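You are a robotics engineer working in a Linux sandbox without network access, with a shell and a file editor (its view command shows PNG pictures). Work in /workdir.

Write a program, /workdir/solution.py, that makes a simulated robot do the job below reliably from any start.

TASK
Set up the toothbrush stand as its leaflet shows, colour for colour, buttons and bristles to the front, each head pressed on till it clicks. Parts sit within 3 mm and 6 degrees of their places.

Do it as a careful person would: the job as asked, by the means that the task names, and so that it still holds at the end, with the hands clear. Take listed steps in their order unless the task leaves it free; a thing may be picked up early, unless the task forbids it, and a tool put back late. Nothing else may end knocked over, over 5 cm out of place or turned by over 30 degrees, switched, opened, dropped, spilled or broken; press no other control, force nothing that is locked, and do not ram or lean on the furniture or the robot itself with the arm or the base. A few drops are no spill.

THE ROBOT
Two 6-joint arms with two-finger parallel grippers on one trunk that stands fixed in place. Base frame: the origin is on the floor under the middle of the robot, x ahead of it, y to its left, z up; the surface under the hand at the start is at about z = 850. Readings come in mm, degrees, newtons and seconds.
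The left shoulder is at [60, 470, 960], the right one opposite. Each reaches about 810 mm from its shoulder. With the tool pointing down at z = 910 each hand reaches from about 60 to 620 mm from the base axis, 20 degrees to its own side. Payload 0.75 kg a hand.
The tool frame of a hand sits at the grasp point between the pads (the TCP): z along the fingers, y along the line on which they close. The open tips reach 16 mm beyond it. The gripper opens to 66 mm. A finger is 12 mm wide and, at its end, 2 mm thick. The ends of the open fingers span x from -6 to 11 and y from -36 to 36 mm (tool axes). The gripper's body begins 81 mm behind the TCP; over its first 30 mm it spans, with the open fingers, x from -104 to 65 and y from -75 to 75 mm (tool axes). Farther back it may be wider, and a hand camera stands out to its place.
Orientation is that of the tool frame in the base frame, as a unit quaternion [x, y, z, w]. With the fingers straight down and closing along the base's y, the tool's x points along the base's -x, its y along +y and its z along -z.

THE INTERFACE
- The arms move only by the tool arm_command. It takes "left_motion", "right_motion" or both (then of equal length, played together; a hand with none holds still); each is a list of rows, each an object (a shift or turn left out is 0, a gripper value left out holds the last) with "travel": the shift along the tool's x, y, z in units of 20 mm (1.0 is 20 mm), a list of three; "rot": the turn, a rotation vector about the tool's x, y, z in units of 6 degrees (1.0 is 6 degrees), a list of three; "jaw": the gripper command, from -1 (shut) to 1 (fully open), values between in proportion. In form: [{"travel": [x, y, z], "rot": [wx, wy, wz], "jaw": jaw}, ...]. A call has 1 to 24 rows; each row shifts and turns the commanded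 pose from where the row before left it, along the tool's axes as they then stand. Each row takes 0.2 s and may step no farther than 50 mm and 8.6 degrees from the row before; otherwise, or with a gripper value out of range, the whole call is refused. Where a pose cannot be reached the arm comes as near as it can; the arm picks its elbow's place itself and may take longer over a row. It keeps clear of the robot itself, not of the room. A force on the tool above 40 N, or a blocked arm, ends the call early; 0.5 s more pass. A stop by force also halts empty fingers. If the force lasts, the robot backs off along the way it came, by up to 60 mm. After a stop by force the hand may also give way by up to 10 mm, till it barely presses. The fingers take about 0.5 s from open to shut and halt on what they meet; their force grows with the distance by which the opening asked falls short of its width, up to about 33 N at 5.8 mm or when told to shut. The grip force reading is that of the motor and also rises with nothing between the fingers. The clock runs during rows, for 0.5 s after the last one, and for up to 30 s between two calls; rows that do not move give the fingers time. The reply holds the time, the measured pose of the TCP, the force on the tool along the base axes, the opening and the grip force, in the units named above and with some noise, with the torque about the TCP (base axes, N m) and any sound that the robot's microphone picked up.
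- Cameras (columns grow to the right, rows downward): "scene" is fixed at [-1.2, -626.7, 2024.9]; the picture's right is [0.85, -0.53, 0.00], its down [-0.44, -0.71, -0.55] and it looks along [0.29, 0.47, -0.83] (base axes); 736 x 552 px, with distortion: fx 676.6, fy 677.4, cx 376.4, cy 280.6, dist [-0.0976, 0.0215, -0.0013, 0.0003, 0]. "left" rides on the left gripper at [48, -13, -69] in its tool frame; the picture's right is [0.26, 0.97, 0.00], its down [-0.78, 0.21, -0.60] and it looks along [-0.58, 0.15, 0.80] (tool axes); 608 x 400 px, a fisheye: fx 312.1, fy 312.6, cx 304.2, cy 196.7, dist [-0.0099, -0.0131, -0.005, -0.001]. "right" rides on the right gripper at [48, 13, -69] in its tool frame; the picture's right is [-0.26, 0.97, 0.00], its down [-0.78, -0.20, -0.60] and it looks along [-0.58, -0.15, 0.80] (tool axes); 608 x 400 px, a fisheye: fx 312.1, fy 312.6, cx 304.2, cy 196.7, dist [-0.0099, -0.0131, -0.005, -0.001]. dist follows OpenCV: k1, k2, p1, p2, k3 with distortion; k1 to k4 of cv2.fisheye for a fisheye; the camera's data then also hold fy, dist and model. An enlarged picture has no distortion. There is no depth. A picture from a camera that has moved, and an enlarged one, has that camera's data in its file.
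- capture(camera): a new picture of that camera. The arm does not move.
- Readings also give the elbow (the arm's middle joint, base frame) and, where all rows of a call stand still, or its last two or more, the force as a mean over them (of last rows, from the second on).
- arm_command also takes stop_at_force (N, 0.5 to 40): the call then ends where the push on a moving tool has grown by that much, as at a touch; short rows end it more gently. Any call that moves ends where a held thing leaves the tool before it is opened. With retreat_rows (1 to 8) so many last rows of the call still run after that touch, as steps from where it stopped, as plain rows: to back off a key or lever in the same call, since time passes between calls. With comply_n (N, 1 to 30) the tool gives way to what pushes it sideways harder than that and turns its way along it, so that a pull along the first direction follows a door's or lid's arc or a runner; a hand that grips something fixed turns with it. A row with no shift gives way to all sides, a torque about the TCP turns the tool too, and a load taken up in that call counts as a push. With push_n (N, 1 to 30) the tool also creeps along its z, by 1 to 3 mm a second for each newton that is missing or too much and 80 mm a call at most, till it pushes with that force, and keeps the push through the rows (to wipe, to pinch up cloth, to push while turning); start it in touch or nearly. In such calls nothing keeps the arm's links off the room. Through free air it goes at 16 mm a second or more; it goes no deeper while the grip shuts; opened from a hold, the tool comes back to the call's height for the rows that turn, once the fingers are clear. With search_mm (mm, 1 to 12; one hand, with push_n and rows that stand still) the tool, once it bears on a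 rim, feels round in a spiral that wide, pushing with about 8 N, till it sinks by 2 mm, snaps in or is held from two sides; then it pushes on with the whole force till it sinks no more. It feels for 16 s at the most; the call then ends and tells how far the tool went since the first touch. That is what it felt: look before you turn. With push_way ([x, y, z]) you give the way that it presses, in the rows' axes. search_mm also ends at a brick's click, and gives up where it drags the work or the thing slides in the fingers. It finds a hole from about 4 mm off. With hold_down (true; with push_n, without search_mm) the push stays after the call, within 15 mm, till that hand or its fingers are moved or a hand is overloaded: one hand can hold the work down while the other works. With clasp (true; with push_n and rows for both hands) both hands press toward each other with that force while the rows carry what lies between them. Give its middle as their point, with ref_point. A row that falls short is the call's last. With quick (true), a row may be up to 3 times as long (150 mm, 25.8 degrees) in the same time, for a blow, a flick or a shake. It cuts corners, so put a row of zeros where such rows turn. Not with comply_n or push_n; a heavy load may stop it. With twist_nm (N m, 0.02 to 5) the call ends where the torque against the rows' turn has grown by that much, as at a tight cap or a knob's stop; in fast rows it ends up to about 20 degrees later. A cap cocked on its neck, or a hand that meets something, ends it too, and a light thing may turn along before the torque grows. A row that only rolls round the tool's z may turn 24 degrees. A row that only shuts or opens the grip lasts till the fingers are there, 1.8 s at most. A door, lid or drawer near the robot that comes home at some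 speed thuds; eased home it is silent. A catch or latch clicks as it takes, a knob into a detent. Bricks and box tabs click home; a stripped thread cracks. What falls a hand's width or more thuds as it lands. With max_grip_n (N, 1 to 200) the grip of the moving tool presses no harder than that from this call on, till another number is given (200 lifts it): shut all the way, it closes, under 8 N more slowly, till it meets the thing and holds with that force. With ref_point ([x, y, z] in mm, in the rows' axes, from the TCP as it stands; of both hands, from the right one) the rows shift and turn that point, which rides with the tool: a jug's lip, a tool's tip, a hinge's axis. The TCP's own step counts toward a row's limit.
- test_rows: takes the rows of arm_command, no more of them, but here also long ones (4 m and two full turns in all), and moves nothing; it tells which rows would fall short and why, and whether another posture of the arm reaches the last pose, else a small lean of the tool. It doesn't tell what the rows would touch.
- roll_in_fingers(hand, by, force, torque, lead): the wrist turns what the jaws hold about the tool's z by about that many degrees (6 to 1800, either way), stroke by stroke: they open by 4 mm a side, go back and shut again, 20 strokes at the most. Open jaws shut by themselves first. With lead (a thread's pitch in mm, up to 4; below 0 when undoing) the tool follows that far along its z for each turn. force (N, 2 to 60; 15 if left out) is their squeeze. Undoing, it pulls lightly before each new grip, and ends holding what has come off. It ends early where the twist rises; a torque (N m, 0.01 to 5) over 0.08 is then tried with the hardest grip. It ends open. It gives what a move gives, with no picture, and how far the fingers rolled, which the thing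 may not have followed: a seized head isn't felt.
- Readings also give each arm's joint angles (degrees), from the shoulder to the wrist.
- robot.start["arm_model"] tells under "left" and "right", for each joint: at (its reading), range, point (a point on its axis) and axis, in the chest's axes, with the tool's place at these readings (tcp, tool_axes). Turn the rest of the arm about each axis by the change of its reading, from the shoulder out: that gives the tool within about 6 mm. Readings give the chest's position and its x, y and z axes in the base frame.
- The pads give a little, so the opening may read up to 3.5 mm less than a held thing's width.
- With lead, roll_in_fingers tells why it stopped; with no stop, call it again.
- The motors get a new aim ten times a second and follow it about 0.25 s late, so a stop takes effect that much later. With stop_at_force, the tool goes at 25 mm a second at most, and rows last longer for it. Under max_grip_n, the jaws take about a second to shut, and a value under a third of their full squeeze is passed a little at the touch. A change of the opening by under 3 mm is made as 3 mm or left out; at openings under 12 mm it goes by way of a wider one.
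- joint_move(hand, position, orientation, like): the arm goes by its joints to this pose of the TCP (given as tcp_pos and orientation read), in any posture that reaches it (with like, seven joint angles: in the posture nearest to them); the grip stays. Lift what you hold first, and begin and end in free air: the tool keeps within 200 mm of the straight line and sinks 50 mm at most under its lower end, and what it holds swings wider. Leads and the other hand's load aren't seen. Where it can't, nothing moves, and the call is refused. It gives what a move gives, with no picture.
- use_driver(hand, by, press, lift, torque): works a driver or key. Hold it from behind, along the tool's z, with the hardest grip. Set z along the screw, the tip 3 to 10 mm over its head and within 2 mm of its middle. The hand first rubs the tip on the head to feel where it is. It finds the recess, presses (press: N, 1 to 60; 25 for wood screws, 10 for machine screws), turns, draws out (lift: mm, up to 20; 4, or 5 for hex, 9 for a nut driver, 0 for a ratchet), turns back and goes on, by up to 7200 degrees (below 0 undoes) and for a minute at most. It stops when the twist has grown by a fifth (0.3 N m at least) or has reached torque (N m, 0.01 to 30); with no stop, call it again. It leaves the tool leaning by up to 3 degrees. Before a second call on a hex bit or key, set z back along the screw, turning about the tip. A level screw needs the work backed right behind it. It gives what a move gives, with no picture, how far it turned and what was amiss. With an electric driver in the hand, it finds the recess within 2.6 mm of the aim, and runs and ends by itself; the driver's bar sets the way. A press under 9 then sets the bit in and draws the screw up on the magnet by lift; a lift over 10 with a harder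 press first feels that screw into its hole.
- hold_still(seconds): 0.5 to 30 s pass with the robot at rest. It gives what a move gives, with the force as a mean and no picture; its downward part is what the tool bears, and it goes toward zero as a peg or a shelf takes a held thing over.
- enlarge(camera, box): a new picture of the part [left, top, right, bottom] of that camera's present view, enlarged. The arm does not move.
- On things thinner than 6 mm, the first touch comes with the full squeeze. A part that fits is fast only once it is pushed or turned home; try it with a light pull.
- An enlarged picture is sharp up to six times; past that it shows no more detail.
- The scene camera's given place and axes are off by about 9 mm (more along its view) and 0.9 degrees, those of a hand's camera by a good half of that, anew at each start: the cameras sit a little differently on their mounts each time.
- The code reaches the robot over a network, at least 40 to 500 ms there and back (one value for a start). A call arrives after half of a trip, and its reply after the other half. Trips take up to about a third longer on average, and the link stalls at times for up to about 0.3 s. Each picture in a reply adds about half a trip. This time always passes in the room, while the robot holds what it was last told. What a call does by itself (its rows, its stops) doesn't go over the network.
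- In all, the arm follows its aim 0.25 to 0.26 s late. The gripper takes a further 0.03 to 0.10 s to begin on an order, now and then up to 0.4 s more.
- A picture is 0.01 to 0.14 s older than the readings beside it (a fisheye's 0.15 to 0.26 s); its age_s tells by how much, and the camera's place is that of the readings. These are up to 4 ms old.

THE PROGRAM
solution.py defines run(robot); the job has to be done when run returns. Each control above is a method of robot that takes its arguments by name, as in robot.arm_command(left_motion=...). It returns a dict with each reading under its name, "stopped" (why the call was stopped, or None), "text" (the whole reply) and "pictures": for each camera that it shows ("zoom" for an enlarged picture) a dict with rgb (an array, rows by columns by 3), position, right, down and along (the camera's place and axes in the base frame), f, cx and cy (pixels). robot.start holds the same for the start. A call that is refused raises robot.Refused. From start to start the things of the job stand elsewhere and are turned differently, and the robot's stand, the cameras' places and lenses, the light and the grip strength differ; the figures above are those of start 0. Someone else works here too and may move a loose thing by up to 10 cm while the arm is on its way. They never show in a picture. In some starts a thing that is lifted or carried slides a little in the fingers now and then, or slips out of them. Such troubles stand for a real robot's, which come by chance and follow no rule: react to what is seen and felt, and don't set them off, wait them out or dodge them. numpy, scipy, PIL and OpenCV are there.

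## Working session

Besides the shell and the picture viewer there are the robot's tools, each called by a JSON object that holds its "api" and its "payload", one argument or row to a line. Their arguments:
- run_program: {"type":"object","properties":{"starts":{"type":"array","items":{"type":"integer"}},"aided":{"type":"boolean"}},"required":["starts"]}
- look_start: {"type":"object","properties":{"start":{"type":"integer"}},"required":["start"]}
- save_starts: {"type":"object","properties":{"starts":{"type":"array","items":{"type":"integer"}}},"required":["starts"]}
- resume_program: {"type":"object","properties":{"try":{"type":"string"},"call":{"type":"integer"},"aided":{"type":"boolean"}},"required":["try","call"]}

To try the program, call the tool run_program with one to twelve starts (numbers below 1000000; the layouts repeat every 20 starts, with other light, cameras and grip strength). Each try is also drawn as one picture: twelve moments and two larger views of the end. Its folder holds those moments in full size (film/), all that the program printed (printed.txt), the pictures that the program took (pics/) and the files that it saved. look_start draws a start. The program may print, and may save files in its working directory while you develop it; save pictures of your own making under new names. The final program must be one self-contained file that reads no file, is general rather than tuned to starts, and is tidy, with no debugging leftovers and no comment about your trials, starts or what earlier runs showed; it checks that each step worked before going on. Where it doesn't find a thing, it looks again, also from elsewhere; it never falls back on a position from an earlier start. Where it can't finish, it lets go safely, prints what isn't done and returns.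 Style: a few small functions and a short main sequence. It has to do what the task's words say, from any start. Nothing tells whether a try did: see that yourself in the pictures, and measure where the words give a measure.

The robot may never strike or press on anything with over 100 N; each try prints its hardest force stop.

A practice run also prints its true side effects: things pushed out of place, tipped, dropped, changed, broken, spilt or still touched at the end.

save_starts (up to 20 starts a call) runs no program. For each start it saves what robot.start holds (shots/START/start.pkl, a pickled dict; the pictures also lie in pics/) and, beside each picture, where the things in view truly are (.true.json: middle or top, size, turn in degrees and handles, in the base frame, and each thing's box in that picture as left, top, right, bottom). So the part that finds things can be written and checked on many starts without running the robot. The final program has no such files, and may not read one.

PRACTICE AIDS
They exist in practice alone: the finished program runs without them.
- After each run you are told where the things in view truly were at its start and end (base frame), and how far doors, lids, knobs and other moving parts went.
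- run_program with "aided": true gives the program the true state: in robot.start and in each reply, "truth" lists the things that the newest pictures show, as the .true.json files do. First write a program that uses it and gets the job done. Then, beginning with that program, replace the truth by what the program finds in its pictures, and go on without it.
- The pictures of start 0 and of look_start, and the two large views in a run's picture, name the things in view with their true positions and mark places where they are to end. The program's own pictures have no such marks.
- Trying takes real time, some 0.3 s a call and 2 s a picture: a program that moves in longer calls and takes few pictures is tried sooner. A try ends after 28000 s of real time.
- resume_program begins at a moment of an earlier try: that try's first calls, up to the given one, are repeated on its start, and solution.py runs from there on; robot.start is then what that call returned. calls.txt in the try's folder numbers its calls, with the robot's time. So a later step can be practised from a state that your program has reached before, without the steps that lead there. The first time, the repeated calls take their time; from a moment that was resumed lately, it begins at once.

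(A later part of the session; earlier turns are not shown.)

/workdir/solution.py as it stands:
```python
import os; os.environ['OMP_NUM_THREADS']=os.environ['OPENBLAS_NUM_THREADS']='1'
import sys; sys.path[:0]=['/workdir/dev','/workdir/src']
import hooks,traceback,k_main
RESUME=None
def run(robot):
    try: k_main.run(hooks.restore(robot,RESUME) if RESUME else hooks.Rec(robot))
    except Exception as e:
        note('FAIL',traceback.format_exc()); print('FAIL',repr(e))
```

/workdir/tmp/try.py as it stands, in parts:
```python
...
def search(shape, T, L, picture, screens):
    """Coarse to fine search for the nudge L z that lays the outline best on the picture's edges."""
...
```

{"api": "run_program", "payload": {
  "starts": [224,229,231,236,238,148,213,225],
  "aided": true
}}

```text
start 224: the program ran to its end; ended at 2085 s after 1658 calls; force stops 0; side effects: none; picture: runs/058_start224/film.png
truly, at the start (base frame, mm): toothbrush stand base middle [444.0, -1.0, 869.0], turned 111.0 degrees; brush holder bar middle [360.0, 281.0, 864.0], turned -89.0 degrees; white toothbrush handle middle [434.0, 273.0, 937.0], turned -64.0 degrees; blue ring middle [512.0, 206.0, 865.0], turned -89.0 degrees; bristle cover middle [397.0, -409.0, 867.0], turned -27.0 degrees; black toothbrush handle middle [436.0, 205.0, 937.0], turned -119.0 degrees; yellow ring middle [509.0, 342.0, 865.0], turned -89.0 degrees; bristle cover middle [545.0, -213.0, 867.0], turned -149.0 degrees; pink toothbrush handle middle [433.0, 341.0, 937.0], turned -79.0 degrees; green ring middle [510.0, 274.0, 865.0], turned -89.0 degrees; bristle cover middle [457.0, -405.0, 867.0], turned -172.0 degrees; rinse cup middle [453.0, -223.0, 895.0], turned -54.0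 degrees; mint toothpaste tube middle [568.0, -333.0, 917.0], turned -144.0 degrees; purple floss box middle [496.0, -360.0, 879.0], turned 26.0 degrees; sonic brush head middle [373.0, -231.0, 893.0], turned -107.0 degrees; sonic brush head middle [376.0, -292.0, 893.0], turned -72.0 degrees
truly, at the end (base frame, mm): toothbrush stand base middle [359.0, -20.0, 869.0], turned -93.0 degrees; brush holder bar middle [388.0, -31.0, 884.0], turned -93.0 degrees; white toothbrush handle middle [366.0, 194.0, 937.0], turned -122.0 degrees; blue ring middle [512.0, 206.0, 865.0], turned -89.0 degrees; bristle cover middle [397.0, -409.0, 867.0], turned -27.0 degrees; black toothbrush handle middle [436.0, 205.0, 937.0], turned -119.0 degrees; yellow ring middle [536.0, 361.0, 859.0], turned -53.0 degrees; bristle cover middle [545.0, -213.0, 867.0], turned -149.0 degrees; pink toothbrush handle middle [394.0, -105.0, 961.0], turned -81.0 degrees; green ring middle [510.0, 274.0, 865.0], turned -89.0 degrees; bristle cover middle [457.0, -405.0, 867.0], turned -172.0 degrees; rinse cup middle [453.0, -223.0, 895.0], turned -54.0 degrees; mint toothpaste tube middle [568.0, -333.0, 917.0], turned -144.0 degrees; purple floss box middle [496.0, -360.0, 879.0], turned 26.0 degrees; sonic brush head middle [373.0, -231.0, 893.0], turned -107.0 degrees; sonic brush head middle [376.0, -292.0, 893.0], turned -72.0 degrees
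Once more: the white handle doesn't go in.
Once more: the white handle doesn't go in.
Once more: the white handle doesn't go in.
Once more: the white handle doesn't go in.
Once more: the white handle doesn't go in.
Once more: the white handle has slipped out.
Held up: the white handle can't be put in its place.
FAIL ValueError('min() iterable argument is empty')

start 229: the program ran to its end; ended at 2000 s after 1460 calls; force stops 0; side effects: none; picture: runs/058_start229/film.png
truly, at the start (base frame, mm): toothbrush stand base middle [451.0, 47.0, 869.0], turned 171.0 degrees; brush holder bar middle [357.0, 309.0, 864.0], turned -88.0 degrees; white toothbrush handle middle [431.0, 302.0, 937.0], turned -63.0 degrees; blue ring middle [510.0, 237.0, 865.0], turned -88.0 degrees; bristle cover middle [538.0, -353.0, 867.0], turned -95.0 degrees; black toothbrush handle middle [434.0, 234.0, 937.0], turned -118.0 degrees; yellow ring middle [504.0, 373.0, 865.0], turned -88.0 degrees; bristle cover middle [425.0, -368.0, 867.0], turned -154.0 degrees; pink toothbrush handle middle [428.0, 370.0, 937.0], turned -78.0 degrees; green ring middle [507.0, 305.0, 865.0], turned -88.0 degrees; bristle cover middle [482.0, -284.0, 867.0], turned 2.0 degrees; rinse cup middle [522.0, -180.0, 895.0], turned -90.0 degrees; mint toothpaste tube middle [522.0, -265.0, 917.0], turned -90.0 degrees; purple floss box middle [376.0, -359.0, 879.0], turned 172.0 degrees; sonic brush head middle [366.0, -171.0, 893.0], turned -110.0 degrees; sonic brush head middle [366.0, -232.0, 893.0], turned -75.0 degrees
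truly, at the end (base frame, mm): toothbrush stand base middle [354.0, 26.0, 869.0], turned -89.0 degrees; brush holder bar middle [383.0, 26.0, 881.0], turned -89.0 degrees; white toothbrush handle middle [382.0, 92.0, 954.0], turned -92.0 degrees; blue ring middle [381.0, 92.0, 1012.0], turned 151.0 degrees; bristle cover middle [380.0, 26.0, 1083.0], turned -90.0 degrees; black toothbrush handle middle [383.0, 26.0, 954.0], turned -91.0 degrees; yellow ring middle [383.0, 26.0, 1012.0], turned 9.0 degrees; pink toothbrush handle middle [384.0, -38.0, 954.0], turned -91.0 degrees; green ring middle [384.0, -39.0, 1012.0], turned -78.0 degrees; bristle cover middle [379.0, 91.0, 1083.0], turned 90.0 degrees; rinse cup middle [324.0, 102.0, 912.0], turned -69.0 degrees; mint toothpaste tube middle [325.0, 24.0, 934.0], turned -89.0 degrees; purple floss box middle [326.0, -50.0, 896.0], turned -89.0 degrees; sonic brush head middle [380.0, 92.0, 1055.0], turned -90.0 degrees; sonic brush head middle [381.0, 26.0, 1055.0], turned -91.0 degrees; sonic brush head middle [382.0, -38.0, 1055.0], turned -89.0 degrees
The stand is set up.

start 231: the program ran to its end; ended at 1841 s after 1384 calls; force stops 0; side effects: none; picture: runs/058_start231/film.png
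truly, at the start (base frame, mm): toothbrush stand base middle [466.0, 63.0, 869.0], turned -93.0 degrees; brush holder bar middle [320.0, 119.0, 859.0], turned 101.0 degrees; white toothbrush handle middle [394.0, 376.0, 937.0], turned -65.0 degrees; blue ring middle [470.0, 308.0, 865.0], turned -90.0 degrees; bristle cover middle [405.0, -301.0, 867.0], turned 135.0 degrees; black toothbrush handle middle [394.0, 308.0, 937.0], turned -120.0 degrees; yellow ring middle [470.0, 444.0, 865.0], turned -90.0 degrees; bristle cover middle [522.0, -308.0, 867.0], turned 139.0 degrees; pink toothbrush handle middle [394.0, 444.0, 937.0], turned -80.0 degrees; green ring middle [470.0, 376.0, 865.0], turned -90.0 degrees; bristle cover middle [501.0, -190.0, 867.0], turned -116.0 degrees; rinse cup middle [432.0, -128.0, 895.0], turned -19.0 degrees; mint toothpaste tube middle [332.0, -331.0, 917.0], turned -174.0 degrees; purple floss box middle [454.0, -219.0, 879.0], turned 75.0 degrees; sonic brush head middle [323.0, -137.0, 893.0], turned -106.0 degrees; sonic brush head middle [327.0, -198.0, 893.0], turned -71.0 degrees
truly, at the end (base frame, mm): toothbrush stand base middle [315.0, 58.0, 869.0], turned -93.0 degrees; brush holder bar middle [343.0, 56.0, 881.0], turned -93.0 degrees; white toothbrush handle middle [347.0, 121.0, 954.0], turned -91.0 degrees; blue ring middle [346.0, 121.0, 1012.0], turned -133.0 degrees; bristle cover middle [340.0, 57.0, 1083.0], turned 86.0 degrees; black toothbrush handle middle [343.0, 57.0, 954.0], turned -91.0 degrees; yellow ring middle [343.0, 57.0, 1012.0], turned 48.0 degrees; bristle cover middle [336.0, -9.0, 1083.0], turned 177.0 degrees; pink toothbrush handle middle [339.0, -9.0, 954.0], turned -92.0 degrees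; green ring middle [338.0, -9.0, 1012.0], turned -2.0 degrees; bristle cover middle [344.0, 122.0, 1083.0], turned -93.0 degrees; rinse cup middle [290.0, 139.0, 912.0], turned -2.0 degrees; mint toothpaste tube middle [284.0, 60.0, 934.0], turned 86.0 degrees; purple floss box middle [281.0, -15.0, 896.0], turned 86.0 degrees; sonic brush head middle [345.0, 122.0, 1055.0], turned -92.0 degrees; sonic brush head middle [341.0, 57.0, 1055.0], turned -94.0 degrees
The stand is set up.

start 236: the program ran to its end; ended at 2241 s after 1677 calls; force stops 0; side effects: none; picture: runs/058_start236/film.png
truly, at the start (base frame, mm): toothbrush stand base middle [384.0, -4.0, 869.0], turned 16.0 degrees; brush holder bar middle [318.0, 328.0, 864.0], turned -82.0 degrees; white toothbrush handle middle [393.0, 302.0, 937.0], turned -61.0 degrees; blue ring middle [473.0, 239.0, 865.0], turned -86.0 degrees; bristle cover middle [403.0, -204.0, 867.0], turned -131.0 degrees; black toothbrush handle middle [397.0, 234.0, 937.0], turned -116.0 degrees; yellow ring middle [464.0, 375.0, 865.0], turned -86.0 degrees; bristle cover middle [309.0, -359.0, 867.0], turned 61.0 degrees; pink toothbrush handle middle [388.0, 370.0, 937.0], turned -76.0 degrees; green ring middle [468.0, 307.0, 865.0], turned -86.0 degrees; bristle cover middle [472.0, -157.0, 867.0], turned -153.0 degrees; rinse cup middle [402.0, -148.0, 895.0], turned 80.0 degrees; mint toothpaste tube middle [494.0, -229.0, 917.0], turned -104.0 degrees; purple floss box middle [407.0, -339.0, 879.0], turned 91.0 degrees; sonic brush head middle [315.0, -158.0, 893.0], turned -113.0 degrees; sonic brush head middle [312.0, -219.0, 893.0], turned -78.0 degrees
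truly, at the end (base frame, mm): toothbrush stand base middle [313.0, 38.0, 869.0], turned -92.0 degrees; brush holder bar middle [342.0, 37.0, 881.0], turned -92.0 degrees; white toothbrush handle middle [344.0, 101.0, 954.0], turned -90.0 degrees; blue ring middle [344.0, 101.0, 1012.0], turned 169.0 degrees; bristle cover middle [339.0, 37.0, 1083.0], turned -93.0 degrees; black toothbrush handle middle [342.0, 37.0, 954.0], turned -94.0 degrees; yellow ring middle [342.0, 37.0, 1012.0], turned -57.0 degrees; bristle cover middle [341.0, 102.0, 1083.0], turned 88.0 degrees; pink toothbrush handle middle [339.0, -28.0, 954.0], turned -92.0 degrees; green ring middle [339.0, -28.0, 1012.0], turned -87.0 degrees; bristle cover middle [336.0, -28.0, 1083.0], turned -3.0 degrees; rinse cup middle [287.0, 117.0, 912.0], turned -138.0 degrees; mint toothpaste tube middle [284.0, 38.0, 934.0], turned -93.0 degrees; purple floss box middle [280.0, -36.0, 896.0], turned 88.0 degrees; sonic brush head middle [342.0, 101.0, 1055.0], turned -92.0 degrees; sonic brush head middle [337.0, -28.0, 1055.0], turned -93.0 degrees
Not in place: yellow ring

start 238: the program ran to its end; ended at 2401 s after 1553 calls; force stops 0; side effects: none; picture: runs/058_start238/film.png
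truly, at the start (base frame, mm): toothbrush stand base middle [377.0, 19.0, 869.0], turned 162.0 degrees; brush holder bar middle [321.0, 285.0, 864.0], turned -89.0 degrees; white toothbrush handle middle [396.0, 276.0, 937.0], turned -64.0 degrees; blue ring middle [473.0, 210.0, 865.0], turned -89.0 degrees; bristle cover middle [361.0, -237.0, 867.0], turned -82.0 degrees; black toothbrush handle middle [397.0, 208.0, 937.0], turned -119.0 degrees; bristle cover middle [287.0, -421.0, 867.0], turned 98.0 degrees; pink toothbrush handle middle [394.0, 344.0, 937.0], turned -79.0 degrees; green ring middle [472.0, 278.0, 865.0], turned -89.0 degrees; bristle cover middle [370.0, -384.0, 867.0], turned -48.0 degrees; rinse cup middle [445.0, -233.0, 895.0], turned -82.0 degrees; mint toothpaste tube middle [457.0, -317.0, 917.0], turned -82.0 degrees; purple floss box middle [384.0, -318.0, 879.0], turned -146.0 degrees; sonic brush head middle [290.0, -246.0, 893.0], turned -102.0 degrees; sonic brush head middle [298.0, -307.0, 893.0], turned -67.0 degrees; sonic brush head middle [307.0, -367.0, 893.0], turned -42.0 degrees
truly, at the end (base frame, mm): toothbrush stand base middle [315.0, -21.0, 869.0], turned -85.0 degrees; brush holder bar middle [343.0, -18.0, 881.0], turned -85.0 degrees; white toothbrush handle middle [337.0, 47.0, 954.0], turned -83.0 degrees; blue ring middle [336.0, 47.0, 1012.0], turned -163.0 degrees; bristle cover middle [346.0, -84.0, 1083.0], turned 4.0 degrees; black toothbrush handle middle [344.0, -18.0, 954.0], turned -86.0 degrees; yellow ring middle [344.0, -18.0, 1012.0], turned -25.0 degrees; bristle cover middle [334.0, 48.0, 1083.0], turned -85.0 degrees; pink toothbrush handle middle [349.0, -83.0, 954.0], turned -85.0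 degrees; green ring middle [349.0, -83.0, 1012.0], turned 107.0 degrees; bristle cover middle [340.0, -17.0, 1083.0], turned -85.0 degrees; rinse cup middle [279.0, 55.0, 912.0], turned -55.0 degrees; mint toothpaste tube middle [286.0, -24.0, 934.0], turned 94.0 degrees; purple floss box middle [292.0, -99.0, 896.0], turned 96.0 degrees; sonic brush head middle [335.0, 47.0, 1055.0], turned -85.0 degrees; sonic brush head middle [347.0, -83.0, 1055.0], turned -86.0 degrees
The stand is set up.

start 148: the program ran to its end; ended at 2164 s after 1539 calls; force stops 0; side effects: none; picture: runs/058_start148/film.png
truly, at the start (base frame, mm): toothbrush stand base middle [456.0, -4.0, 869.0], turned 14.0 degrees; brush holder bar middle [367.0, 305.0, 864.0], turned -89.0 degrees; white toothbrush handle middle [442.0, 297.0, 937.0], turned -64.0 degrees; blue ring middle [519.0, 230.0, 865.0], turned -89.0 degrees; bristle cover middle [431.0, -213.0, 867.0], turned -69.0 degrees; black toothbrush handle middle [443.0, 229.0, 937.0], turned -119.0 degrees; yellow ring middle [516.0, 366.0, 865.0], turned -89.0 degrees; bristle cover middle [409.0, -258.0, 867.0], turned -177.0 degrees; pink toothbrush handle middle [440.0, 365.0, 937.0], turned -79.0 degrees; green ring middle [518.0, 298.0, 865.0], turned -89.0 degrees; bristle cover middle [458.0, -307.0, 867.0], turned 120.0 degrees; rinse cup middle [535.0, -152.0, 895.0], turned 171.0 degrees; mint toothpaste tube middle [519.0, -254.0, 917.0], turned -86.0 degrees; purple floss box middle [539.0, -315.0, 879.0], turned 4.0 degrees; sonic brush head middle [358.0, -171.0, 893.0], turned -106.0 degrees; sonic brush head middle [362.0, -232.0, 893.0], turned -71.0 degrees
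truly, at the end (base frame, mm): toothbrush stand base middle [372.0, 25.0, 869.0], turned -92.0 degrees; brush holder bar middle [400.0, 23.0, 881.0], turned -92.0 degrees; white toothbrush handle middle [403.0, 88.0, 954.0], turned -92.0 degrees; blue ring middle [403.0, 88.0, 1012.0], turned -91.0 degrees; bristle cover middle [395.0, -42.0, 1083.0], turned 87.0 degrees; black toothbrush handle middle [400.0, 24.0, 954.0], turned -93.0 degrees; yellow ring middle [399.0, 24.0, 1012.0], turned 21.0 degrees; bristle cover middle [400.0, 89.0, 1083.0], turned 86.0 degrees; pink toothbrush handle middle [398.0, -41.0, 954.0], turned -94.0 degrees; green ring middle [397.0, -41.0, 1012.0], turned -31.0 degrees; bristle cover middle [397.0, 22.0, 1083.0], turned 87.0 degrees; rinse cup middle [346.0, 103.0, 912.0], turned -161.0 degrees; mint toothpaste tube middle [342.0, 25.0, 934.0], turned -92.0 degrees; purple floss box middle [340.0, -50.0, 896.0], turned -92.0 degrees; sonic brush head middle [401.0, 88.0, 1055.0], turned -94.0 degrees; sonic brush head middle [396.0, -41.0, 1055.0], turned -94.0 degrees
The stand is set up.

start 213: the program ran to its end; ended at 2610 s after 1915 calls; force stops 0; side effects: none; picture: runs/058_start213/film.png
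truly, at the start (base frame, mm): toothbrush stand base middle [429.0, -37.0, 869.0], turned -27.0 degrees; brush holder bar middle [364.0, 283.0, 864.0], turned -92.0 degrees; white toothbrush handle middle [437.0, 270.0, 937.0], turned -67.0 degrees; blue ring middle [510.0, 199.0, 865.0], turned -92.0 degrees; bristle cover middle [477.0, -227.0, 867.0], turned -97.0 degrees; black toothbrush handle middle [434.0, 202.0, 937.0], turned -122.0 degrees; yellow ring middle [516.0, 335.0, 865.0], turned -92.0 degrees; bristle cover middle [477.0, -290.0, 867.0], turned 134.0 degrees; pink toothbrush handle middle [440.0, 338.0, 937.0], turned -82.0 degrees; green ring middle [513.0, 267.0, 865.0], turned -92.0 degrees; bristle cover middle [458.0, -395.0, 867.0], turned -98.0 degrees; rinse cup middle [550.0, -250.0, 895.0], turned 174.0 degrees; mint toothpaste tube middle [527.0, -388.0, 917.0], turned -38.0 degrees; purple floss box middle [422.0, -340.0, 879.0], turned -21.0 degrees; sonic brush head middle [373.0, -222.0, 893.0], turned -113.0 degrees; sonic brush head middle [370.0, -283.0, 893.0], turned -78.0 degrees
truly, at the end (base frame, mm): toothbrush stand base middle [366.0, -18.0, 869.0], turned -91.0 degrees; brush holder bar middle [394.0, -18.0, 881.0], turned -91.0 degrees; white toothbrush handle middle [395.0, 47.0, 954.0], turned -91.0 degrees; blue ring middle [395.0, 47.0, 1012.0], turned -119.0 degrees; bristle cover middle [390.0, -83.0, 1083.0], turned -6.0 degrees; black toothbrush handle middle [394.0, -18.0, 954.0], turned -91.0 degrees; yellow ring middle [394.0, -18.0, 1012.0], turned 8.0 degrees; bristle cover middle [391.0, -18.0, 1083.0], turned -180.0 degrees; pink toothbrush handle middle [393.0, -83.0, 954.0], turned -91.0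 degrees; green ring middle [393.0, -84.0, 1012.0], turned -23.0 degrees; bristle cover middle [392.0, 47.0, 1083.0], turned -90.0 degrees; rinse cup middle [337.0, 61.0, 912.0], turned -177.0 degrees; mint toothpaste tube middle [336.0, -18.0, 934.0], turned -89.0 degrees; purple floss box middle [336.0, -92.0, 896.0], turned 90.0 degrees; sonic brush head middle [393.0, 47.0, 1055.0], turned -90.0 degrees; sonic brush head middle [392.0, -83.0, 1055.0], turned -93.0 degrees
Once more: the cover has turned in the fingers.
Held up: the cover is out of reach.
Once more: the cover has moved.
Once more: the cover doesn't go in.
The stand is set up.

start 225: the program ran to its end; ended at 2896 s after 1608 calls; force stops 0; side effects: none; picture: runs/058_start225/film.png
truly, at the start (base frame, mm): toothbrush stand base middle [387.0, 44.0, 869.0], turned 59.0 degrees; brush holder bar middle [317.0, 349.0, 864.0], turned -96.0 degrees; white toothbrush handle middle [389.0, 331.0, 937.0], turned -71.0 degrees; blue ring middle [457.0, 255.0, 865.0], turned -96.0 degrees; bristle cover middle [405.0, -183.0, 867.0], turned -100.0 degrees; black toothbrush handle middle [382.0, 263.0, 937.0], turned -126.0 degrees; yellow ring middle [472.0, 390.0, 865.0], turned -96.0 degrees; bristle cover middle [429.0, -291.0, 867.0], turned -40.0 degrees; pink toothbrush handle middle [397.0, 398.0, 937.0], turned -86.0 degrees; green ring middle [465.0, 323.0, 865.0], turned -96.0 degrees; bristle cover middle [361.0, -355.0, 867.0], turned -59.0 degrees; rinse cup middle [507.0, -186.0, 895.0], turned 79.0 degrees; mint toothpaste tube middle [473.0, -289.0, 917.0], turned -100.0 degrees; purple floss box middle [447.0, -397.0, 879.0], turned -13.0 degrees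; sonic brush head middle [335.0, -171.0, 893.0], turned -120.0 degrees; sonic brush head middle [325.0, -231.0, 893.0], turned -85.0 degrees
truly, at the end (base frame, mm): toothbrush stand base middle [304.0, 18.0, 869.0], turned -83.0 degrees; brush holder bar middle [332.0, 22.0, 881.0], turned -83.0 degrees; white toothbrush handle middle [324.0, 87.0, 954.0], turned -83.0 degrees; blue ring middle [324.0, 87.0, 1012.0], turned 140.0 degrees; bristle cover middle [329.0, 21.0, 1083.0], turned 8.0 degrees; black toothbrush handle middle [332.0, 22.0, 954.0], turned -83.0 degrees; yellow ring middle [332.0, 23.0, 1012.0], turned 83.0 degrees; bristle cover middle [337.0, -42.0, 1083.0], turned 7.0 degrees; pink toothbrush handle middle [340.0, -43.0, 954.0], turned -83.0 degrees; green ring middle [340.0, -43.0, 1012.0], turned -72.0 degrees; bristle cover middle [322.0, 84.0, 1083.0], turned 98.0 degrees; rinse cup middle [266.0, 93.0, 912.0], turned 87.0 degrees; mint toothpaste tube middle [274.0, 14.0, 934.0], turned -84.0 degrees; purple floss box middle [283.0, -59.0, 896.0], turned 96.0 degrees; sonic brush head middle [323.0, 87.0, 1055.0], turned -82.0 degrees; sonic brush head middle [339.0, -43.0, 1055.0], turned -83.0 degrees
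The stand is set up.
```

```bash
cd /workdir; cp tmp/solution_055.py solution.py; f=runs/058_start224/log.txt; grep -n -E "MARK|LOST|FAIL|plan |END|TRUE|spy.*(bar|base)" $f | cut -c1-230 | head -70
```

```text
38:[42] MARK surveyed cpu 11
61:[64]   spy base [403, -11, 869] y111 t0 d42
82:[83]   spy base [401, -12, 869] y128 t0 d2
102:[101]   spy base [400, -12, 869] y145 t0 d1
126:[129]   spy base [401, -14, 869] y163 t0 d2
147:[151]   spy base [399, -16, 869] y177 t0 d3
167:[169]   spy base [398, -17, 869] y-167 t0 d1
189:[189]   spy base [398, -16, 869] y-151 t0 d1
211:[209]   spy base [397, -16, 869] y-133 t0 d1
233:[229]   spy base [397, -17, 869] y-116 t0 d1
256:[251]   spy base [399, -18, 869] y-93 t0 d2
279:[274]   spy base [359, -19, 869] y-93 t0 d40
282:[274] MARK faced cpu 24
285:[277] plan bar left 1.5 (((0, 0, 13, 25, 12, 90), (1, 0, 13, 25, 12, 90)), 0)
296:[290]   spy bar [359, 280, 899] y-89 t0 d35
301:[299]   spy bar [390, -20, 917] y-93 t0 d302
306:[305]   spy bar [386, -20, 894] y-92 t0 d23
312:[320]   spy bar [387, -22, 884] y-93 t2 d10
324:[330] END bar True False [ 1.3  0.3  2.1 -0.1 -1.4  0.1]
325:[330] TRUE bar at [ 1.5 28.1 33. ] yaw 0 tilt 2 | est [ 1.1 28.3 33.1] yaw 0.1 age 0
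348:[359] END bar True False [ 2.4  0.2  2.  -0.1 -1.5 -0.5]
349:[359] TRUE bar at [ 2.5 28.2 34. ] yaw 0 tilt 2 | est [ 2.2 28.1 33. ] yaw -0.5 age 0
374:[390] END bar True False [ 2.8  0.3  1.9 -0.2 -1.5 -0.4]
375:[390] TRUE bar at [ 2.5 28.2 34. ] yaw 0 tilt 2 | est [ 2.6 28.2 32.9] yaw -0.4 age 0
376:[390] MARK bar cpu 34
382:[398] plan pink handle left 0.2 (((0, 0, 62, 50, 7.0, 350), (1, 0, 62, 50, 7.0, 350)), 0)
427:[459] END pink handle True False [ 0.1 -0.3  2.7 -2.   6.8  0.8]
428:[459] TRUE pink handle at [ 75.4  32.  112. ] yaw 2 tilt 5 | est [ 75.2  31.4 111.7] yaw 0.6 age 0
459:[492] END pink handle True False [ 0.4  0.3  2.7 -1.5  6.5 -0.4]
460:[492] TRUE pink handle at [ 76.4  32.  112. ] yaw 2 tilt 5 | est [ 76.1  31.3 111.3] yaw -0.3 age 0
495:[529] END pink handle True False [ 0.3  0.   2.6 -0.3  6.5  1. ]
496:[529] TRUE pink handle at [ 77.6  28.1 112. ] yaw 3 tilt 5 | est [ 77.   28.2 111.2] yaw 0.5 age 0
497:[529] MARK pink handle cpu 49
503:[539] plan white handle left 0.4 (((0, 0, 114, 45, 7.0, 0), (1, 0, 114, 45, 7.0, 0)), 0)
638:[704] LOST the white handle doesn't go in
656:[736] plan white handle left 0.3 (((0, 0, 80, 50, 7.0, 320), (1, 0, 80, 50, 7.0, 320)), 0)
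784:[929] LOST the white handle doesn't go in
805:[960] plan white handle left 4.4 (((0, 0, 62, 70, 7.0, 0), (1, 0, 62, 70, 7.0, 0)), 0)
827:[998] MARK white handle cpu 309
837:[1012] plan white handle left 0.4 (((0, 0, 80, 50, 7.0, 120), (1, 0, 80, 50, 7.0, 120)), 0)
967:[1168] LOST the white handle doesn't go in
985:[1194] plan white handle left 0.5 (((0, 0, 114, 40, 7.0, 30), (1, 0, 114, 40, 7.0, 30)), 0)
1125:[1394] LOST the white handle doesn't go in
1142:[1422] plan white handle left 0.5 (((0, 0, 114, 40, 7.0, 60), (1, 0, 114, 40, 7.0, 60)), 0)
1280:[1607] LOST the white handle doesn't go in
1298:[1638] plan white handle left 0.6 (((0, 0, 114, 35, 7.0, 100), (1, 0, 114, 35, 7.0, 100)), 0)
1322:[1653] LOST the white handle has slipped out
1324:[1656] FAIL Traceback (most recent call last):
1336:[1658] FAIL Traceback (most recent call last):
```

View /workdir/runs/058_start224/film.png

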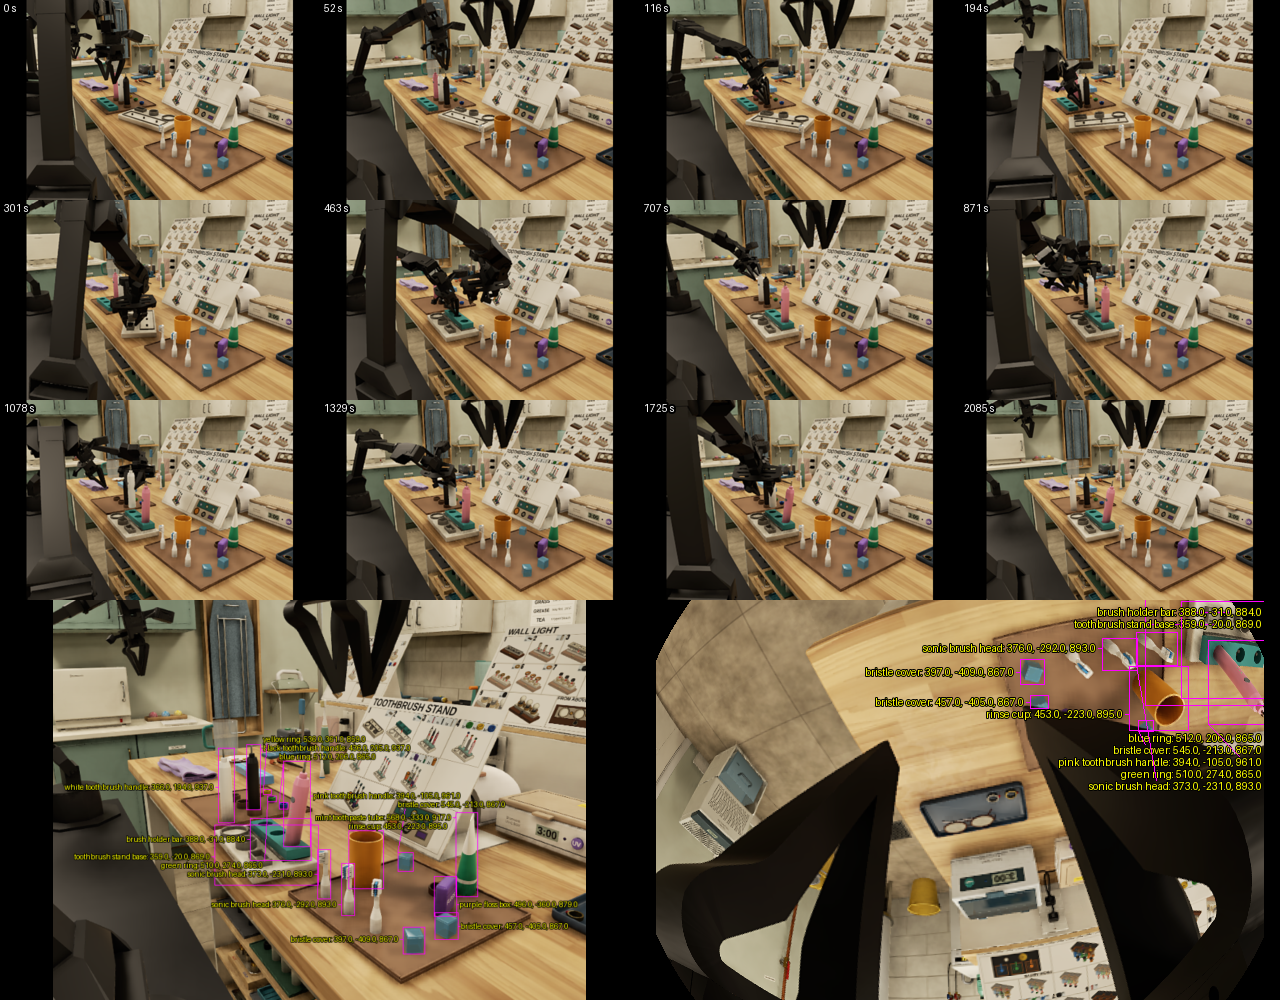

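```bash
cd /workdir; f=runs/058_start224/log.txt; sed -n '296,375p' $f | grep -v " view " | cut -c1-330; tail -32 $f | cut -c1-200
```

```text
[290]   spy bar [359, 280, 899] y-89 t0 d35
[290] held [-0.1  0.4  0.9  0.7  0.5 -0.3]
[294]   go [390.  11. 931.] miss [2.  1.4 3.6] dq [ 0.08 -0.28 -0.08  0.51  0.21 -0.12] F [-1.  0.  0.] w 34.8 
[298]   go [ 395. -154.  991.] miss [2.3 0.3 0.9] dq [-0.19  0.22 -0.3   0.36  0.02 -0.35] F [3. 1. 2.] w 39.5 
[299]   spy bar [390, -20, 917] y-93 t0 d302
[301]   go [389.  11. 923.] miss [1.6 2.2 3. ] dq [ 0.25 -0.49  0.31 -0.01 -0.04  0.14] F [ 1. -2.  1.] w 34.8 
[304] lower [ 1.  -0.2 16.7  9. ] [ 0.9 -0.3 14.  10. ] [-0.6 -0.4  8.2  8. ]
[305]   spy bar [386, -20, 894] y-92 t0 d23
[306] rel [-0.  -0.8 12.4  0.4 -0.   0.2]
[319] lower [-0.1 -0.6  7.   8. ] [ 1.  -1.   3.9  8. ] [ 1.4 -0.4  3.  10. ] [ 1.5 -0.3 -0.3 10. ] [ 1.7 -0.3 -2.3 10. ] [ 1.8 -0.2 -2.8 13. ] [ 1.7 -0.2 -2.8 15. ] [ 1.6 -0.2 -2.7 18. ] [ 1.6 -0.1 -2.8 20. ]
[319] down [ 1.4  0.7  1.5  1.5 -1.  -0.5] [ 1.7 -5.2 10.4]
[320]   spy bar [387, -22, 884] y-93 t2 d10
[321] rel [ 1.5  0.3  2.   0.3 -1.5 -0.1]
[323] lower [ 1.5 -0.5 -2.2 22. ] [ 1.4 -0.6 -2.1 23. ]
[324]   go [389.  11. 900.] miss [-0.3  0.5  0.7] dq [-0.03 -0.08  0.    0.04  0.21 -0.1 ] F [-2.  4. -2.] w 34.8 contact
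[324] open []
[327]   go [367.  13. 945.] miss [ 0.3 -0.5  0.2] dq [-0.07  0.09 -0.12  0.25  0.01 -0.27] F [ 1. -4. -2.] w 53.8 
[330] rel [ 1.3  0.3  2.1 -0.1 -1.4  0.1]
[330] END bar True False [ 1.3  0.3  2.1 -0.1 -1.4  0.1]
[330] TRUE bar at [ 1.5 28.1 33. ] yaw 0 tilt 2 | est [ 1.1 28.3 33.1] yaw 0.1 age 0
[334]   go [ 254. -486. 1191.] miss [-3.2  0.8  0.6] dq [ 0.17 -0.7   0.34 -0.04  0.02 -0.23] F [-1. -0. -1.] w 39.5 
[336]   go [370.  11. 943.] miss [-0.7  1.1  2.7] dq [-0.24 -0.37  0.26  0.69  0.23 -1.  ] F [-3.  6. -1.] w 53.8 
[338]   go [380.  11. 922.] miss [1.3 0.5 0.6] dq [ 0.1  -0.03 -0.03  0.14 -0.05  0.02] F [-2.  3. -0.] w 53.8 
[340]   go [389.  11. 902.] miss [-1.1  0.9 -0.2] dq [-0.08  0.15 -0.31 -0.09  0.77  0.1 ] F [-3.  5.  1.] w 53.8 
[341]   go [389.  11. 902.] miss [-0.3  0.1  0.1] dq [-0.    0.06 -0.17 -0.13  0.26 -0.04] F [ 1. -2. -1.] w 53.8 
[342] grip 34.8 40
[344]   go [ 394. -154.  992.] miss [ 1.7 -1.1 -0.4] dq [-0.3   0.1   0.07  0.38 -0.07 -0.42] F [ 0. -0.  0.] w 39.5 
[346] rel [ 2.2  1.1  2.7  0.  -1.7  0. ]
[347]   go [389.  11. 904.] miss [ 0.5 -1.2  0.6] dq [ 0.06  0.05 -0.21 -0.19 -0.16 -0.06] F [-4.  7. -0.] w 34.8 contact
[348]   go [ 400. -154.  992.] miss [-0.5  0.2 -0.1] dq [ 0.03 -0.19  0.44  0.47 -0.44 -0.43] F [-2.  1. -1.] w 39.5 
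[352] lower [ 2.8 -0.5 -1.   6. ] [ 3.  -0.4 -1.6  7. ] [ 2.2 -0.2 -2.6  8. ] [ 1.7 -0.3 -2.7  9. ]
[353]   go [389.  10. 902.] miss [ 0.  -0.1 -0. ] dq [-0.04 -0.01  0.05  0.13 -0.06 -0.11] F [ 1. -3.  2.] w 34.8 contact
[353] open []
[356]   go [368.  11. 947.] miss [ 0.5 -1.3 -3.2] dq [-0.04  0.54 -0.31  0.09 -0.07 -0.25] F [-1. -1. -2.] w 53.8 
[359] rel [ 2.4  0.2  2.  -0.1 -1.5 -0.5]
[359] END bar True False [ 2.4  0.2  2.  -0.1 -1.5 -0.5]
[359] TRUE bar at [ 2.5 28.2 34. ] yaw 0 tilt 2 | est [ 2.2 28.1 33. ] yaw -0.5 age 0
[363]   go [ 254. -486. 1191.] miss [-2.1  0.4  2.6] dq [ 0.17 -0.56 -0.14 -0.14 -0.    0.09] F [-1. -1.  1.] w 39.5 
[365]   go [371.  11. 943.] miss [-0.8 -0.3  0.3] dq [-0.11 -0.15  0.22  0.08 -0.2  -0.07] F [-2.  2. -0.] w 53.8 
[367]   go [380.  10. 922.] miss [0.1 0.1 0.2] dq [-0.01  0.18 -0.38  0.01  0.46 -0.01] F [-3.  3.  1.] w 53.8 
[369]   go [390.   9. 902.] miss [ 0.4 -2.3  4. ] dq [-0.09 -0.19 -0.35  0.06 -0.09 -0.18] F [ 0. -1.  2.] w 53.8 
[370]   go [390.   9. 902.] miss [-0.8 -0.5  0.3] dq [-0.08 -0.26  0.45  0.05 -0.52 -0.15] F [ 0. -0.  1.] w 53.8 
[371]   go [390.   9. 902.] miss [-0.4  0.2  0.9] dq [ 0.03 -0.18  0.12 -0.19 -0.03  0.2 ] F [-4.  6.  0.] w 53.8 
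[372]   go [390.   9. 902.] miss [-0.3 -0.1 -0.1] dq [ 0.02 -0.04  0.07 -0.16 -0.08  0.03] F [-3.  6. -0.] w 53.8 
[373] grip 34.8 40
[375]   go [ 391. -154.  991.] miss [ 0.7 -1.3 -1.7] dq [-0.22  0.07  0.28  0.26 -0.17 -0.23] F [ 0.  0. -0.] w 39.5 
[377] rel [ 4.7  0.6  2.2 -0.1 -1.6 -0.4]
[378]   go [389.  12. 903.] miss [-0.9 -2.  -0.1] dq [-0.1  -0.17  0.35 -0.08 -0.79 -0.51] F [-2.  4. -0.] w 34.8 contact
[379]   go [ 397. -154.  992.] miss [-1.   0.9 -1.5] dq [ 0.19  0.05  0.24  0.14 -0.29  0.15] F [-2.  0. -0.] w 39.5 
[383] lower [ 1.6 -1.6 -1.6  3. ] [ 2.1 -1.7 -1.8  5. ] [ 3.  -1.1 -3.1  6. ] [ 2.4 -1.  -3.   8. ]
[384]   go [389.   9. 902.] miss [-0.  0.  0.] dq [-0.03 -0.03  0.08  0.14 -0.07 -0.11] F [-1. -2.  2.] w 34.8 contact
[384] open []
[387]   go [369.  10. 947.] miss [ 1.9 -0.5 -3.3] dq [ 0.1   0.66 -0.49  0.14  0.14 -0.07] F [ 1. -0. -3.] w 53.8 
[390] rel [ 2.8  0.3  1.9 -0.2 -1.5 -0.4]
[390] END bar True False [ 2.8  0.3  1.9 -0.2 -1.5 -0.4]
[390] TRUE bar at [ 2.5 28.2 34. ] yaw 0 tilt 2 | est [ 2.6 28.2 32.9] yaw -0.4 age 0
[1653] LOST the white handle has slipped out
[1656]   go [ 362.  154. 1087.] miss [ 0.1 -0.   0.9] dq [-0.09 -0.15  0.15  0.31 -0.23 -0.34] F [ 0.  1. -3.] w 41.2 
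[1656] FAIL Traceback (most recent call last):
  File "/workdir/src/k_main.py", line 185, in try_job
    set_up(world)
    ~~~~~~^^^^^^^
  File "/workdir/src/k_main.py", line 143, in set_up
    handles = [put(world, f"{colour} handle", bar, shift(x)) for colour, _, x in BRUSHES]
               ~~~^^^^^^^^^^^^^^^^^^^^^^^^^^^^^^^^^^^^^^^^^^
  File "/workdir/src/k_main.py", line 68, in put
    raise Stuck(f"the {word} can't be put in its place")
g_plan.Stuck: the white handle can't be put in its place

[1658]   go [ 261.  489. 1189.] miss [-1.  -0.6  0.1] dq [-0.38 -0.17  0.08  0.26  0.07 -0.27] F [-1.  0. -2.] w 41.2 
[1658] FAIL Traceback (most recent call last):
  File "solution.py", line 6, in run
    try: k_main.run(hooks.restore(robot,RESUME) if RESUME else hooks.Rec(robot))
         ~~~~~~~~~~^^^^^^^^^^^^^^^^^^^^^^^^^^^^^^^^^^^^^^^^^^^^^^^^^^^^^^^^^^^^^
  File "/workdir/src/k_main.py", line 198, in run
    finished = try_job(world)
  File "/workdir/src/k_main.py", line 185, in try_job
    set_up(world)
    ~~~~~~^^^^^^^
  File "/workdir/src/k_main.py", line 141, in set_up
    bar = put(world, "bar", base, shift(*ROW, DECK))
  File "/workdir/src/k_main.py", line 56, in put
    job = direct = easiest(world, things, host, seat)
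                   ~~~~~~~^^^^^^^^^^^^^^^^^^^^^^^^^^^
  File "/workdir/src/k_main.py", line 10, in easiest
    return min((Job(world, arm, thing, host, seat) for arm in (world.left, world.right) for thing in things), key=lambda job: job.cost)
ValueError: min() iterable argument is empty
```

```bash
cd /workdir; for d in runs/058_*; do echo $d; grep -E "END cover|TRUE cover|open \[[0-9]|LOST|AGAIN|STOPPED|HARD" $d/log.txt | cut -c1-150 | grep -v -E "^$" | awk '{printf "%s\n",$0}' | ( [ $d = runs/058_start224 ] && head -0 || cat ); done
```

```text
runs/058_start148
[320] AGAIN
[800] open [56]
[873] open [56]
[937] open [56]
[1094] END cover True False [-1.2 -1.   0.2 -0.1  2.8 -0.7]
[1094] TRUE cover at [-64.9  25.7 233. ] yaw -2 tilt 3 | est [-66.4  24.3 234.5] yaw -1.5 age 0
[1172] END cover True False [0.4 1.4 0.1 6.  0.7 0.2]
[1172] TRUE cover at [  1.2  24.1 233. ] yaw -1 tilt 6 | est [ -0.4  23.8 233.8] yaw 0.0 age 0
[1221] END cover True False [ 1.2  1.1 -0.   1.6  0.4  0. ]
[1221] TRUE cover at [  2.1  25.1 233. ] yaw -1 tilt 1 | est [  0.1  24.8 233.8] yaw 0.1 age 0
[1286] END cover True False [ 0.7 -1.3  0.3 -4.6 -0.  -0.7]
[1286] TRUE cover at [ 64.2  25.3 233. ] yaw -2 tilt 5 | est [ 63.1  25.1 234.1] yaw -1.5 age 0
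[1336] END cover True False [-0.7 -1.3  0.3 -2.5 -0.1 -0.2]
[1336] TRUE cover at [ 66.2  25.3 233. ] yaw -1 tilt 2 | est [ 64.3  25.9 234. ] yaw -1.1 age 0
runs/058_start213
[723] open [56]
[800] open [56]
[985] AGAIN
[988] LOST the cover has turned in the fingers
[1171] END cover True False [-0.9  1.2  0.2  1.9  0.1  0.4]
[1171] TRUE cover at [-65.4  24.9 233. ] yaw 1 tilt 2 | est [-66.4  25.9 233.6] yaw 0.7 age 0
[1190] LOST the cover has moved
[1255] AGAIN
[1302] END cover True False [ 2.8 -0.7  7.   1.3  3.8  2.2]
[1302] TRUE cover at [  1.6  24.  243. ] yaw 1 tilt 49 | est [  0.7  28.2 240.4] yaw 3.2 age 47
[1333] AGAIN
[1362] AGAIN
[1387] AGAIN
[1408] AGAIN
[1427] AGAIN
[1449] AGAIN
[1450] LOST the cover doesn't go in
[1530] END cover True False [ 0.6  0.  -0.6  0.2 -0.6  0.6]
[1530] TRUE cover at [ -0.4  25.  233. ] yaw 1 tilt 5 | est [ -0.6  25.7 232.6] yaw 1.2 age 0
[1640] END cover True False [0.9 1.4 0.2 6.5 1.4 0.2]
[1640] TRUE cover at [ 65.6  25.1 233. ] yaw -2 tilt 6 | est [ 65.1  25.9 233.6] yaw -0.6 age 0
[1696] END cover True False [-0.6  0.6  0.3  1.1  0.8 -2.3]
[1696] TRUE cover at [ 64.6  26.1 233. ] yaw -5 tilt 1 | est [ 63.4  26.3 233.9] yaw -3.5 age 0
[1872] AGAIN
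runs/058_start224
runs/058_start225
[932] open [56]
[1000] open [56]
[1078] open [56]
[1247] END cover True False [-2.  -1.3  0.2 -1.7  0.2  0.6]
[1247] TRUE cover at [-63.3  25.9 233. ] yaw 1 tilt 2 | est [-64.1  25.5 233.8] yaw 1.1 age 0
[1307] END cover True False [ 1.3 -0.6  0.3 -0.1 -1.4  0.5]
[1307] TRUE cover at [  0.2  26.2 233. ] yaw 1 tilt 1 | est [ -0.5  25.6 233.4] yaw 0.3 age 0
[1366] END cover True False [ 1.5  0.1  0.4  0.1 -4.5  1. ]
[1366] TRUE cover at [ 65.6  25.2 233. ] yaw 1 tilt 5 | est [ 65.   25.5 233.4] yaw 1.3 age 0
[1412] END cover True False [ 1.3  1.2  0.3 -0.1 -3.7  0.4]
[1412] TRUE cover at [ 63.6  25.4 233. ] yaw 0 tilt 3 | est [ 63.8  26.3 233.7] yaw 0.0 age 0
runs/058_start229
[753] open [56]
[868] open [56]
[937] open [56]
[1133] END cover True False [ 1.2 -0.5  0.4  0.3 -0.5  0.1]
[1133] TRUE cover at [-64.6  26.1 233. ] yaw -1 tilt 0 | est [-66.6  26.2 233.3] yaw -0.5 age 0
[1201] END cover True False [ 0.6  1.3  0.4  2.3 -0.2 -0.4]
[1201] TRUE cover at [  0.5  26.  233. ] yaw -1 tilt 2 | est [ -1.1  26.3 233.2] yaw -1.8 age 0
[1273] END cover True False [ 0.2  1.1  0.2  0.5 -0.1  0.3]
[1273] TRUE cover at [ 65.5  25.9 233. ] yaw 0 tilt 0 | est [ 63.8  26.2 233.2] yaw 0.3 age 0
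runs/058_start231
[654] open [56]
[748] open [56]
[844] open [56]
[1010] END cover True False [ 1.5  1.1  0.2 -0.1 -6.4 -0.9]
[1010] TRUE cover at [-66.4  24.6 233. ] yaw 0 tilt 7 | est [-67.3  24.3 234.1] yaw 0.5 age 0
[1051] END cover True False [ 1.3 -0.2 -0.  -0.2 -3.5 -0.9]
[1051] TRUE cover at [-64.4  25.7 233. ] yaw 0 tilt 3 | est [-65.7  25.1 234.3] yaw 0.7 age 0
[1127] END cover True False [0.5 1.3 0.5 4.3 0.  0.6]
[1127] TRUE cover at [ -0.3  25.  233. ] yaw -1 tilt 4 | est [ -1.5  25.8 233.8] yaw -0.2 age 0
[1195] END cover True False [ 1.1 -0.5  0.3  0.1 -0.7 -0.2]
[1195] TRUE cover at [ 65.8  24.5 233. ] yaw 0 tilt 1 | est [ 64.5  25.4 234.1] yaw -0.2 age 0
runs/058_start236
[788] open [56]
[852] AGAIN
[883] AGAIN
[917] HARD 28.694782230790032
[919] AGAIN
[965] AGAIN
[994] open [56]
[1063] open [56]
[1182] END cover True False [ 1.2  1.1  0.4  0.2 -0.8  0.2]
[1182] TRUE cover at [-64.9  25.7 233. ] yaw 0 tilt 1 | est [-66.7  25.8 233.8] yaw 0.1 age 0
[1239] AGAIN
[1277] END cover True False [ 1.   0.2  0.3  0.3 -0.2  0.7]
[1277] TRUE cover at [  0.1  27.  233. ] yaw -1 tilt 0 | est [ -1.6  26.  233.6] yaw -0.2 age 0
[1388] END cover True False [-0.3 -1.5  0.2 -6.8 -0.1 -0.4]
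[1388] TRUE cover at [ 66.2  24.3 233. ] yaw -1 tilt 7 | est [ 64.5  24.9 233.9] yaw -1.0 age 0
[1438] END cover True False [-0.9 -1.5  0.2 -5.2 -0.3 -0.8]
[1438] TRUE cover at [ 66.2  25.3 233. ] yaw -1 tilt 5 | est [ 64.8  25.4 233.7] yaw -1.3 age 0
[1484] END cover True False [ 0.2 -1.2  0.2 -2.2 -0.2 -0.5]
[1484] TRUE cover at [ 65.2  25.3 233. ] yaw -1 tilt 2 | est [ 63.8  25.7 233.4] yaw -0.9 age 0
runs/058_start238
[821] open [56]
[883] open [56]
[945] open [56]
[1100] END cover True False [-1.8 -1.3  0.4 -6.  -0.4  0.4]
[1100] TRUE cover at [-64.1  24.7 233. ] yaw 1 tilt 6 | est [-64.3  24.8 233.5] yaw 1.7 age 0
[1147] END cover True False [ 1.5 -1.2  0.4 -3.2  0.2 -0.1]
[1147] TRUE cover at [-67.1  24.9 233. ] yaw 0 tilt 3 | est [-67.7  25.5 233. ] yaw 0.5 age 0
[1221] AGAIN
[1253] END cover True False [-1.5  1.2  0.3  1.5 -0.4  0.2]
[1253] TRUE cover at [ -1.8  25.3 233. ] yaw 0 tilt 2 | est [ -2.2  25.5 233.6] yaw 0.0 age 0
[1307] END cover True False [ 1.4 -0.9  0.1 -0.  -2.9 -1.6]
[1307] TRUE cover at [ 65.5  25.4 233. ] yaw -1 tilt 3 | est [ 65.7  25.7 233.7] yaw -2.1 age 0
```

```bash
cd /workdir; python - <<'E'
import glob,re
# all mends of parts other than covers and heads
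for f in sorted(glob.glob('runs/0[45]*/log.txt')):
    L=[l.rstrip() for l in open(f) if re.search(r'\] (END|MARK) ',l)]
    run=[]
    for l in L:
        if ' END ' in l: run.append(l)
        else:
            if len(run)>1 and not re.search('cover|head',run[0]):
                print(f[5:20]); print(*['   '+x[:90] for x in run],sep='\n')
            run=[]
E
```

```text
042_start21/log
   [916] END tube True True [-0.9  0.2  0.3 -0.4 -0.   4.6]
   [934] END tube True True [-0.2  0.1  0.3 -0.2 -0.   3. ]
042_start25/log
   [898] END cup True True [ 0.7 -3.1 -2.9 -5.7  0.2  1.9]
   [917] END cup True True [ 1.   0.2 -0.5 -0.1 -0.1 -3. ]
042_start28/log
   [1021] END tube True True [-0.7  0.5  0.5  0.3  0.1  4.7]
   [1041] END tube True True [ 1.6 -0.6  0.4 -0.8 -0.4  1.7]
042_start38/log
   [853] END cup True True [ 0.3 -2.9 -2.6 -5.3  1.5  0.8]
   [870] END cup True True [ 0.8  0.2 -0.1 -0.4  0.1 -3.4]
042_start38/log
   [923] END tube True True [-0.7 -0.1  0.3 -0.6 -0.3  3.6]
   [941] END tube True True [-0.8  0.1  0.4 -0.6 -0.3  4.6]
   [962] END tube True True [-0.2 -0.6  0.4 -0.6 -0.3  3.2]
043_start40/log
   [1049] END tube True False [-0.6 -0.4  0.3 -0.5 -0.   5.6]
   [1081] END tube True False [ 0.3 -0.4  0.5 -0.5 -0.   6. ]
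   [1114] END tube True False [-0.7  0.4  0.4 -0.6 -0.2  6.8]
043_start52/log
   [1161] END tube True False [-0.2  1.1  0.  -0.2  0.1 11.5]
   [1193] END tube True False [ 0.7  0.6  0.2 -0.6  0.   8.4]
   [1220] END tube True False [ 0.1  1.1  0.3 -0.4  0.   7.8]
043_start54/log
   [531] END green ring False False [ 0.  0.  0.  0. -0. -0.]
   [577] END green ring True False [-0.2  0.4 -0.1  0.2 -0.   0.1]
045_start62/log
   [341] END white handle True False [-0.4 -0.1  0.4  0.1  0.   5.9]
   [371] END white handle True False [-0.6 -0.9  0.3 -0.2 -0.1 -0.2]
054_start177/lo
   [347] END bar True False [ 1.2 -0.7  2.  -0.  -1.5  0. ]
   [378] END bar True False [ 0.8  0.3 -0.5  0.   0.  -0.3]
054_start177/lo
   [1430] END cup True False [-2.  -0.9 -1.9 -3.   2.2 -0.5]
   [1458] END cup True False [-0.6  0.1 -0.4 -0.1  0.   0.1]
058_start224/lo
   [330] END bar True False [ 1.3  0.3  2.1 -0.1 -1.4  0.1]
   [359] END bar True False [ 2.4  0.2  2.  -0.1 -1.5 -0.5]
   [390] END bar True False [ 2.8  0.3  1.9 -0.2 -1.5 -0.4]
058_start224/lo
   [459] END pink handle True False [ 0.1 -0.3  2.7 -2.   6.8  0.8]
   [492] END pink handle True False [ 0.4  0.3  2.7 -1.5  6.5 -0.4]
   [529] END pink handle True False [ 0.3  0.   2.6 -0.3  6.5  1. ]
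058_start225/lo
   [418] END bar True False [-1.7 -0.4  2.1 -0.1  1.4 -0.4]
   [448] END bar True False [-0.9  0.1 -0.4 -0.1 -0.1 -0.3]
058_start231/lo
   [288] END white handle True False [-1.1 -0.4  0.4 -0.   0.2  4.6]
   [324] END white handle True False [-0.1  0.3  0.5  0.2 -0.1  0.5]
```

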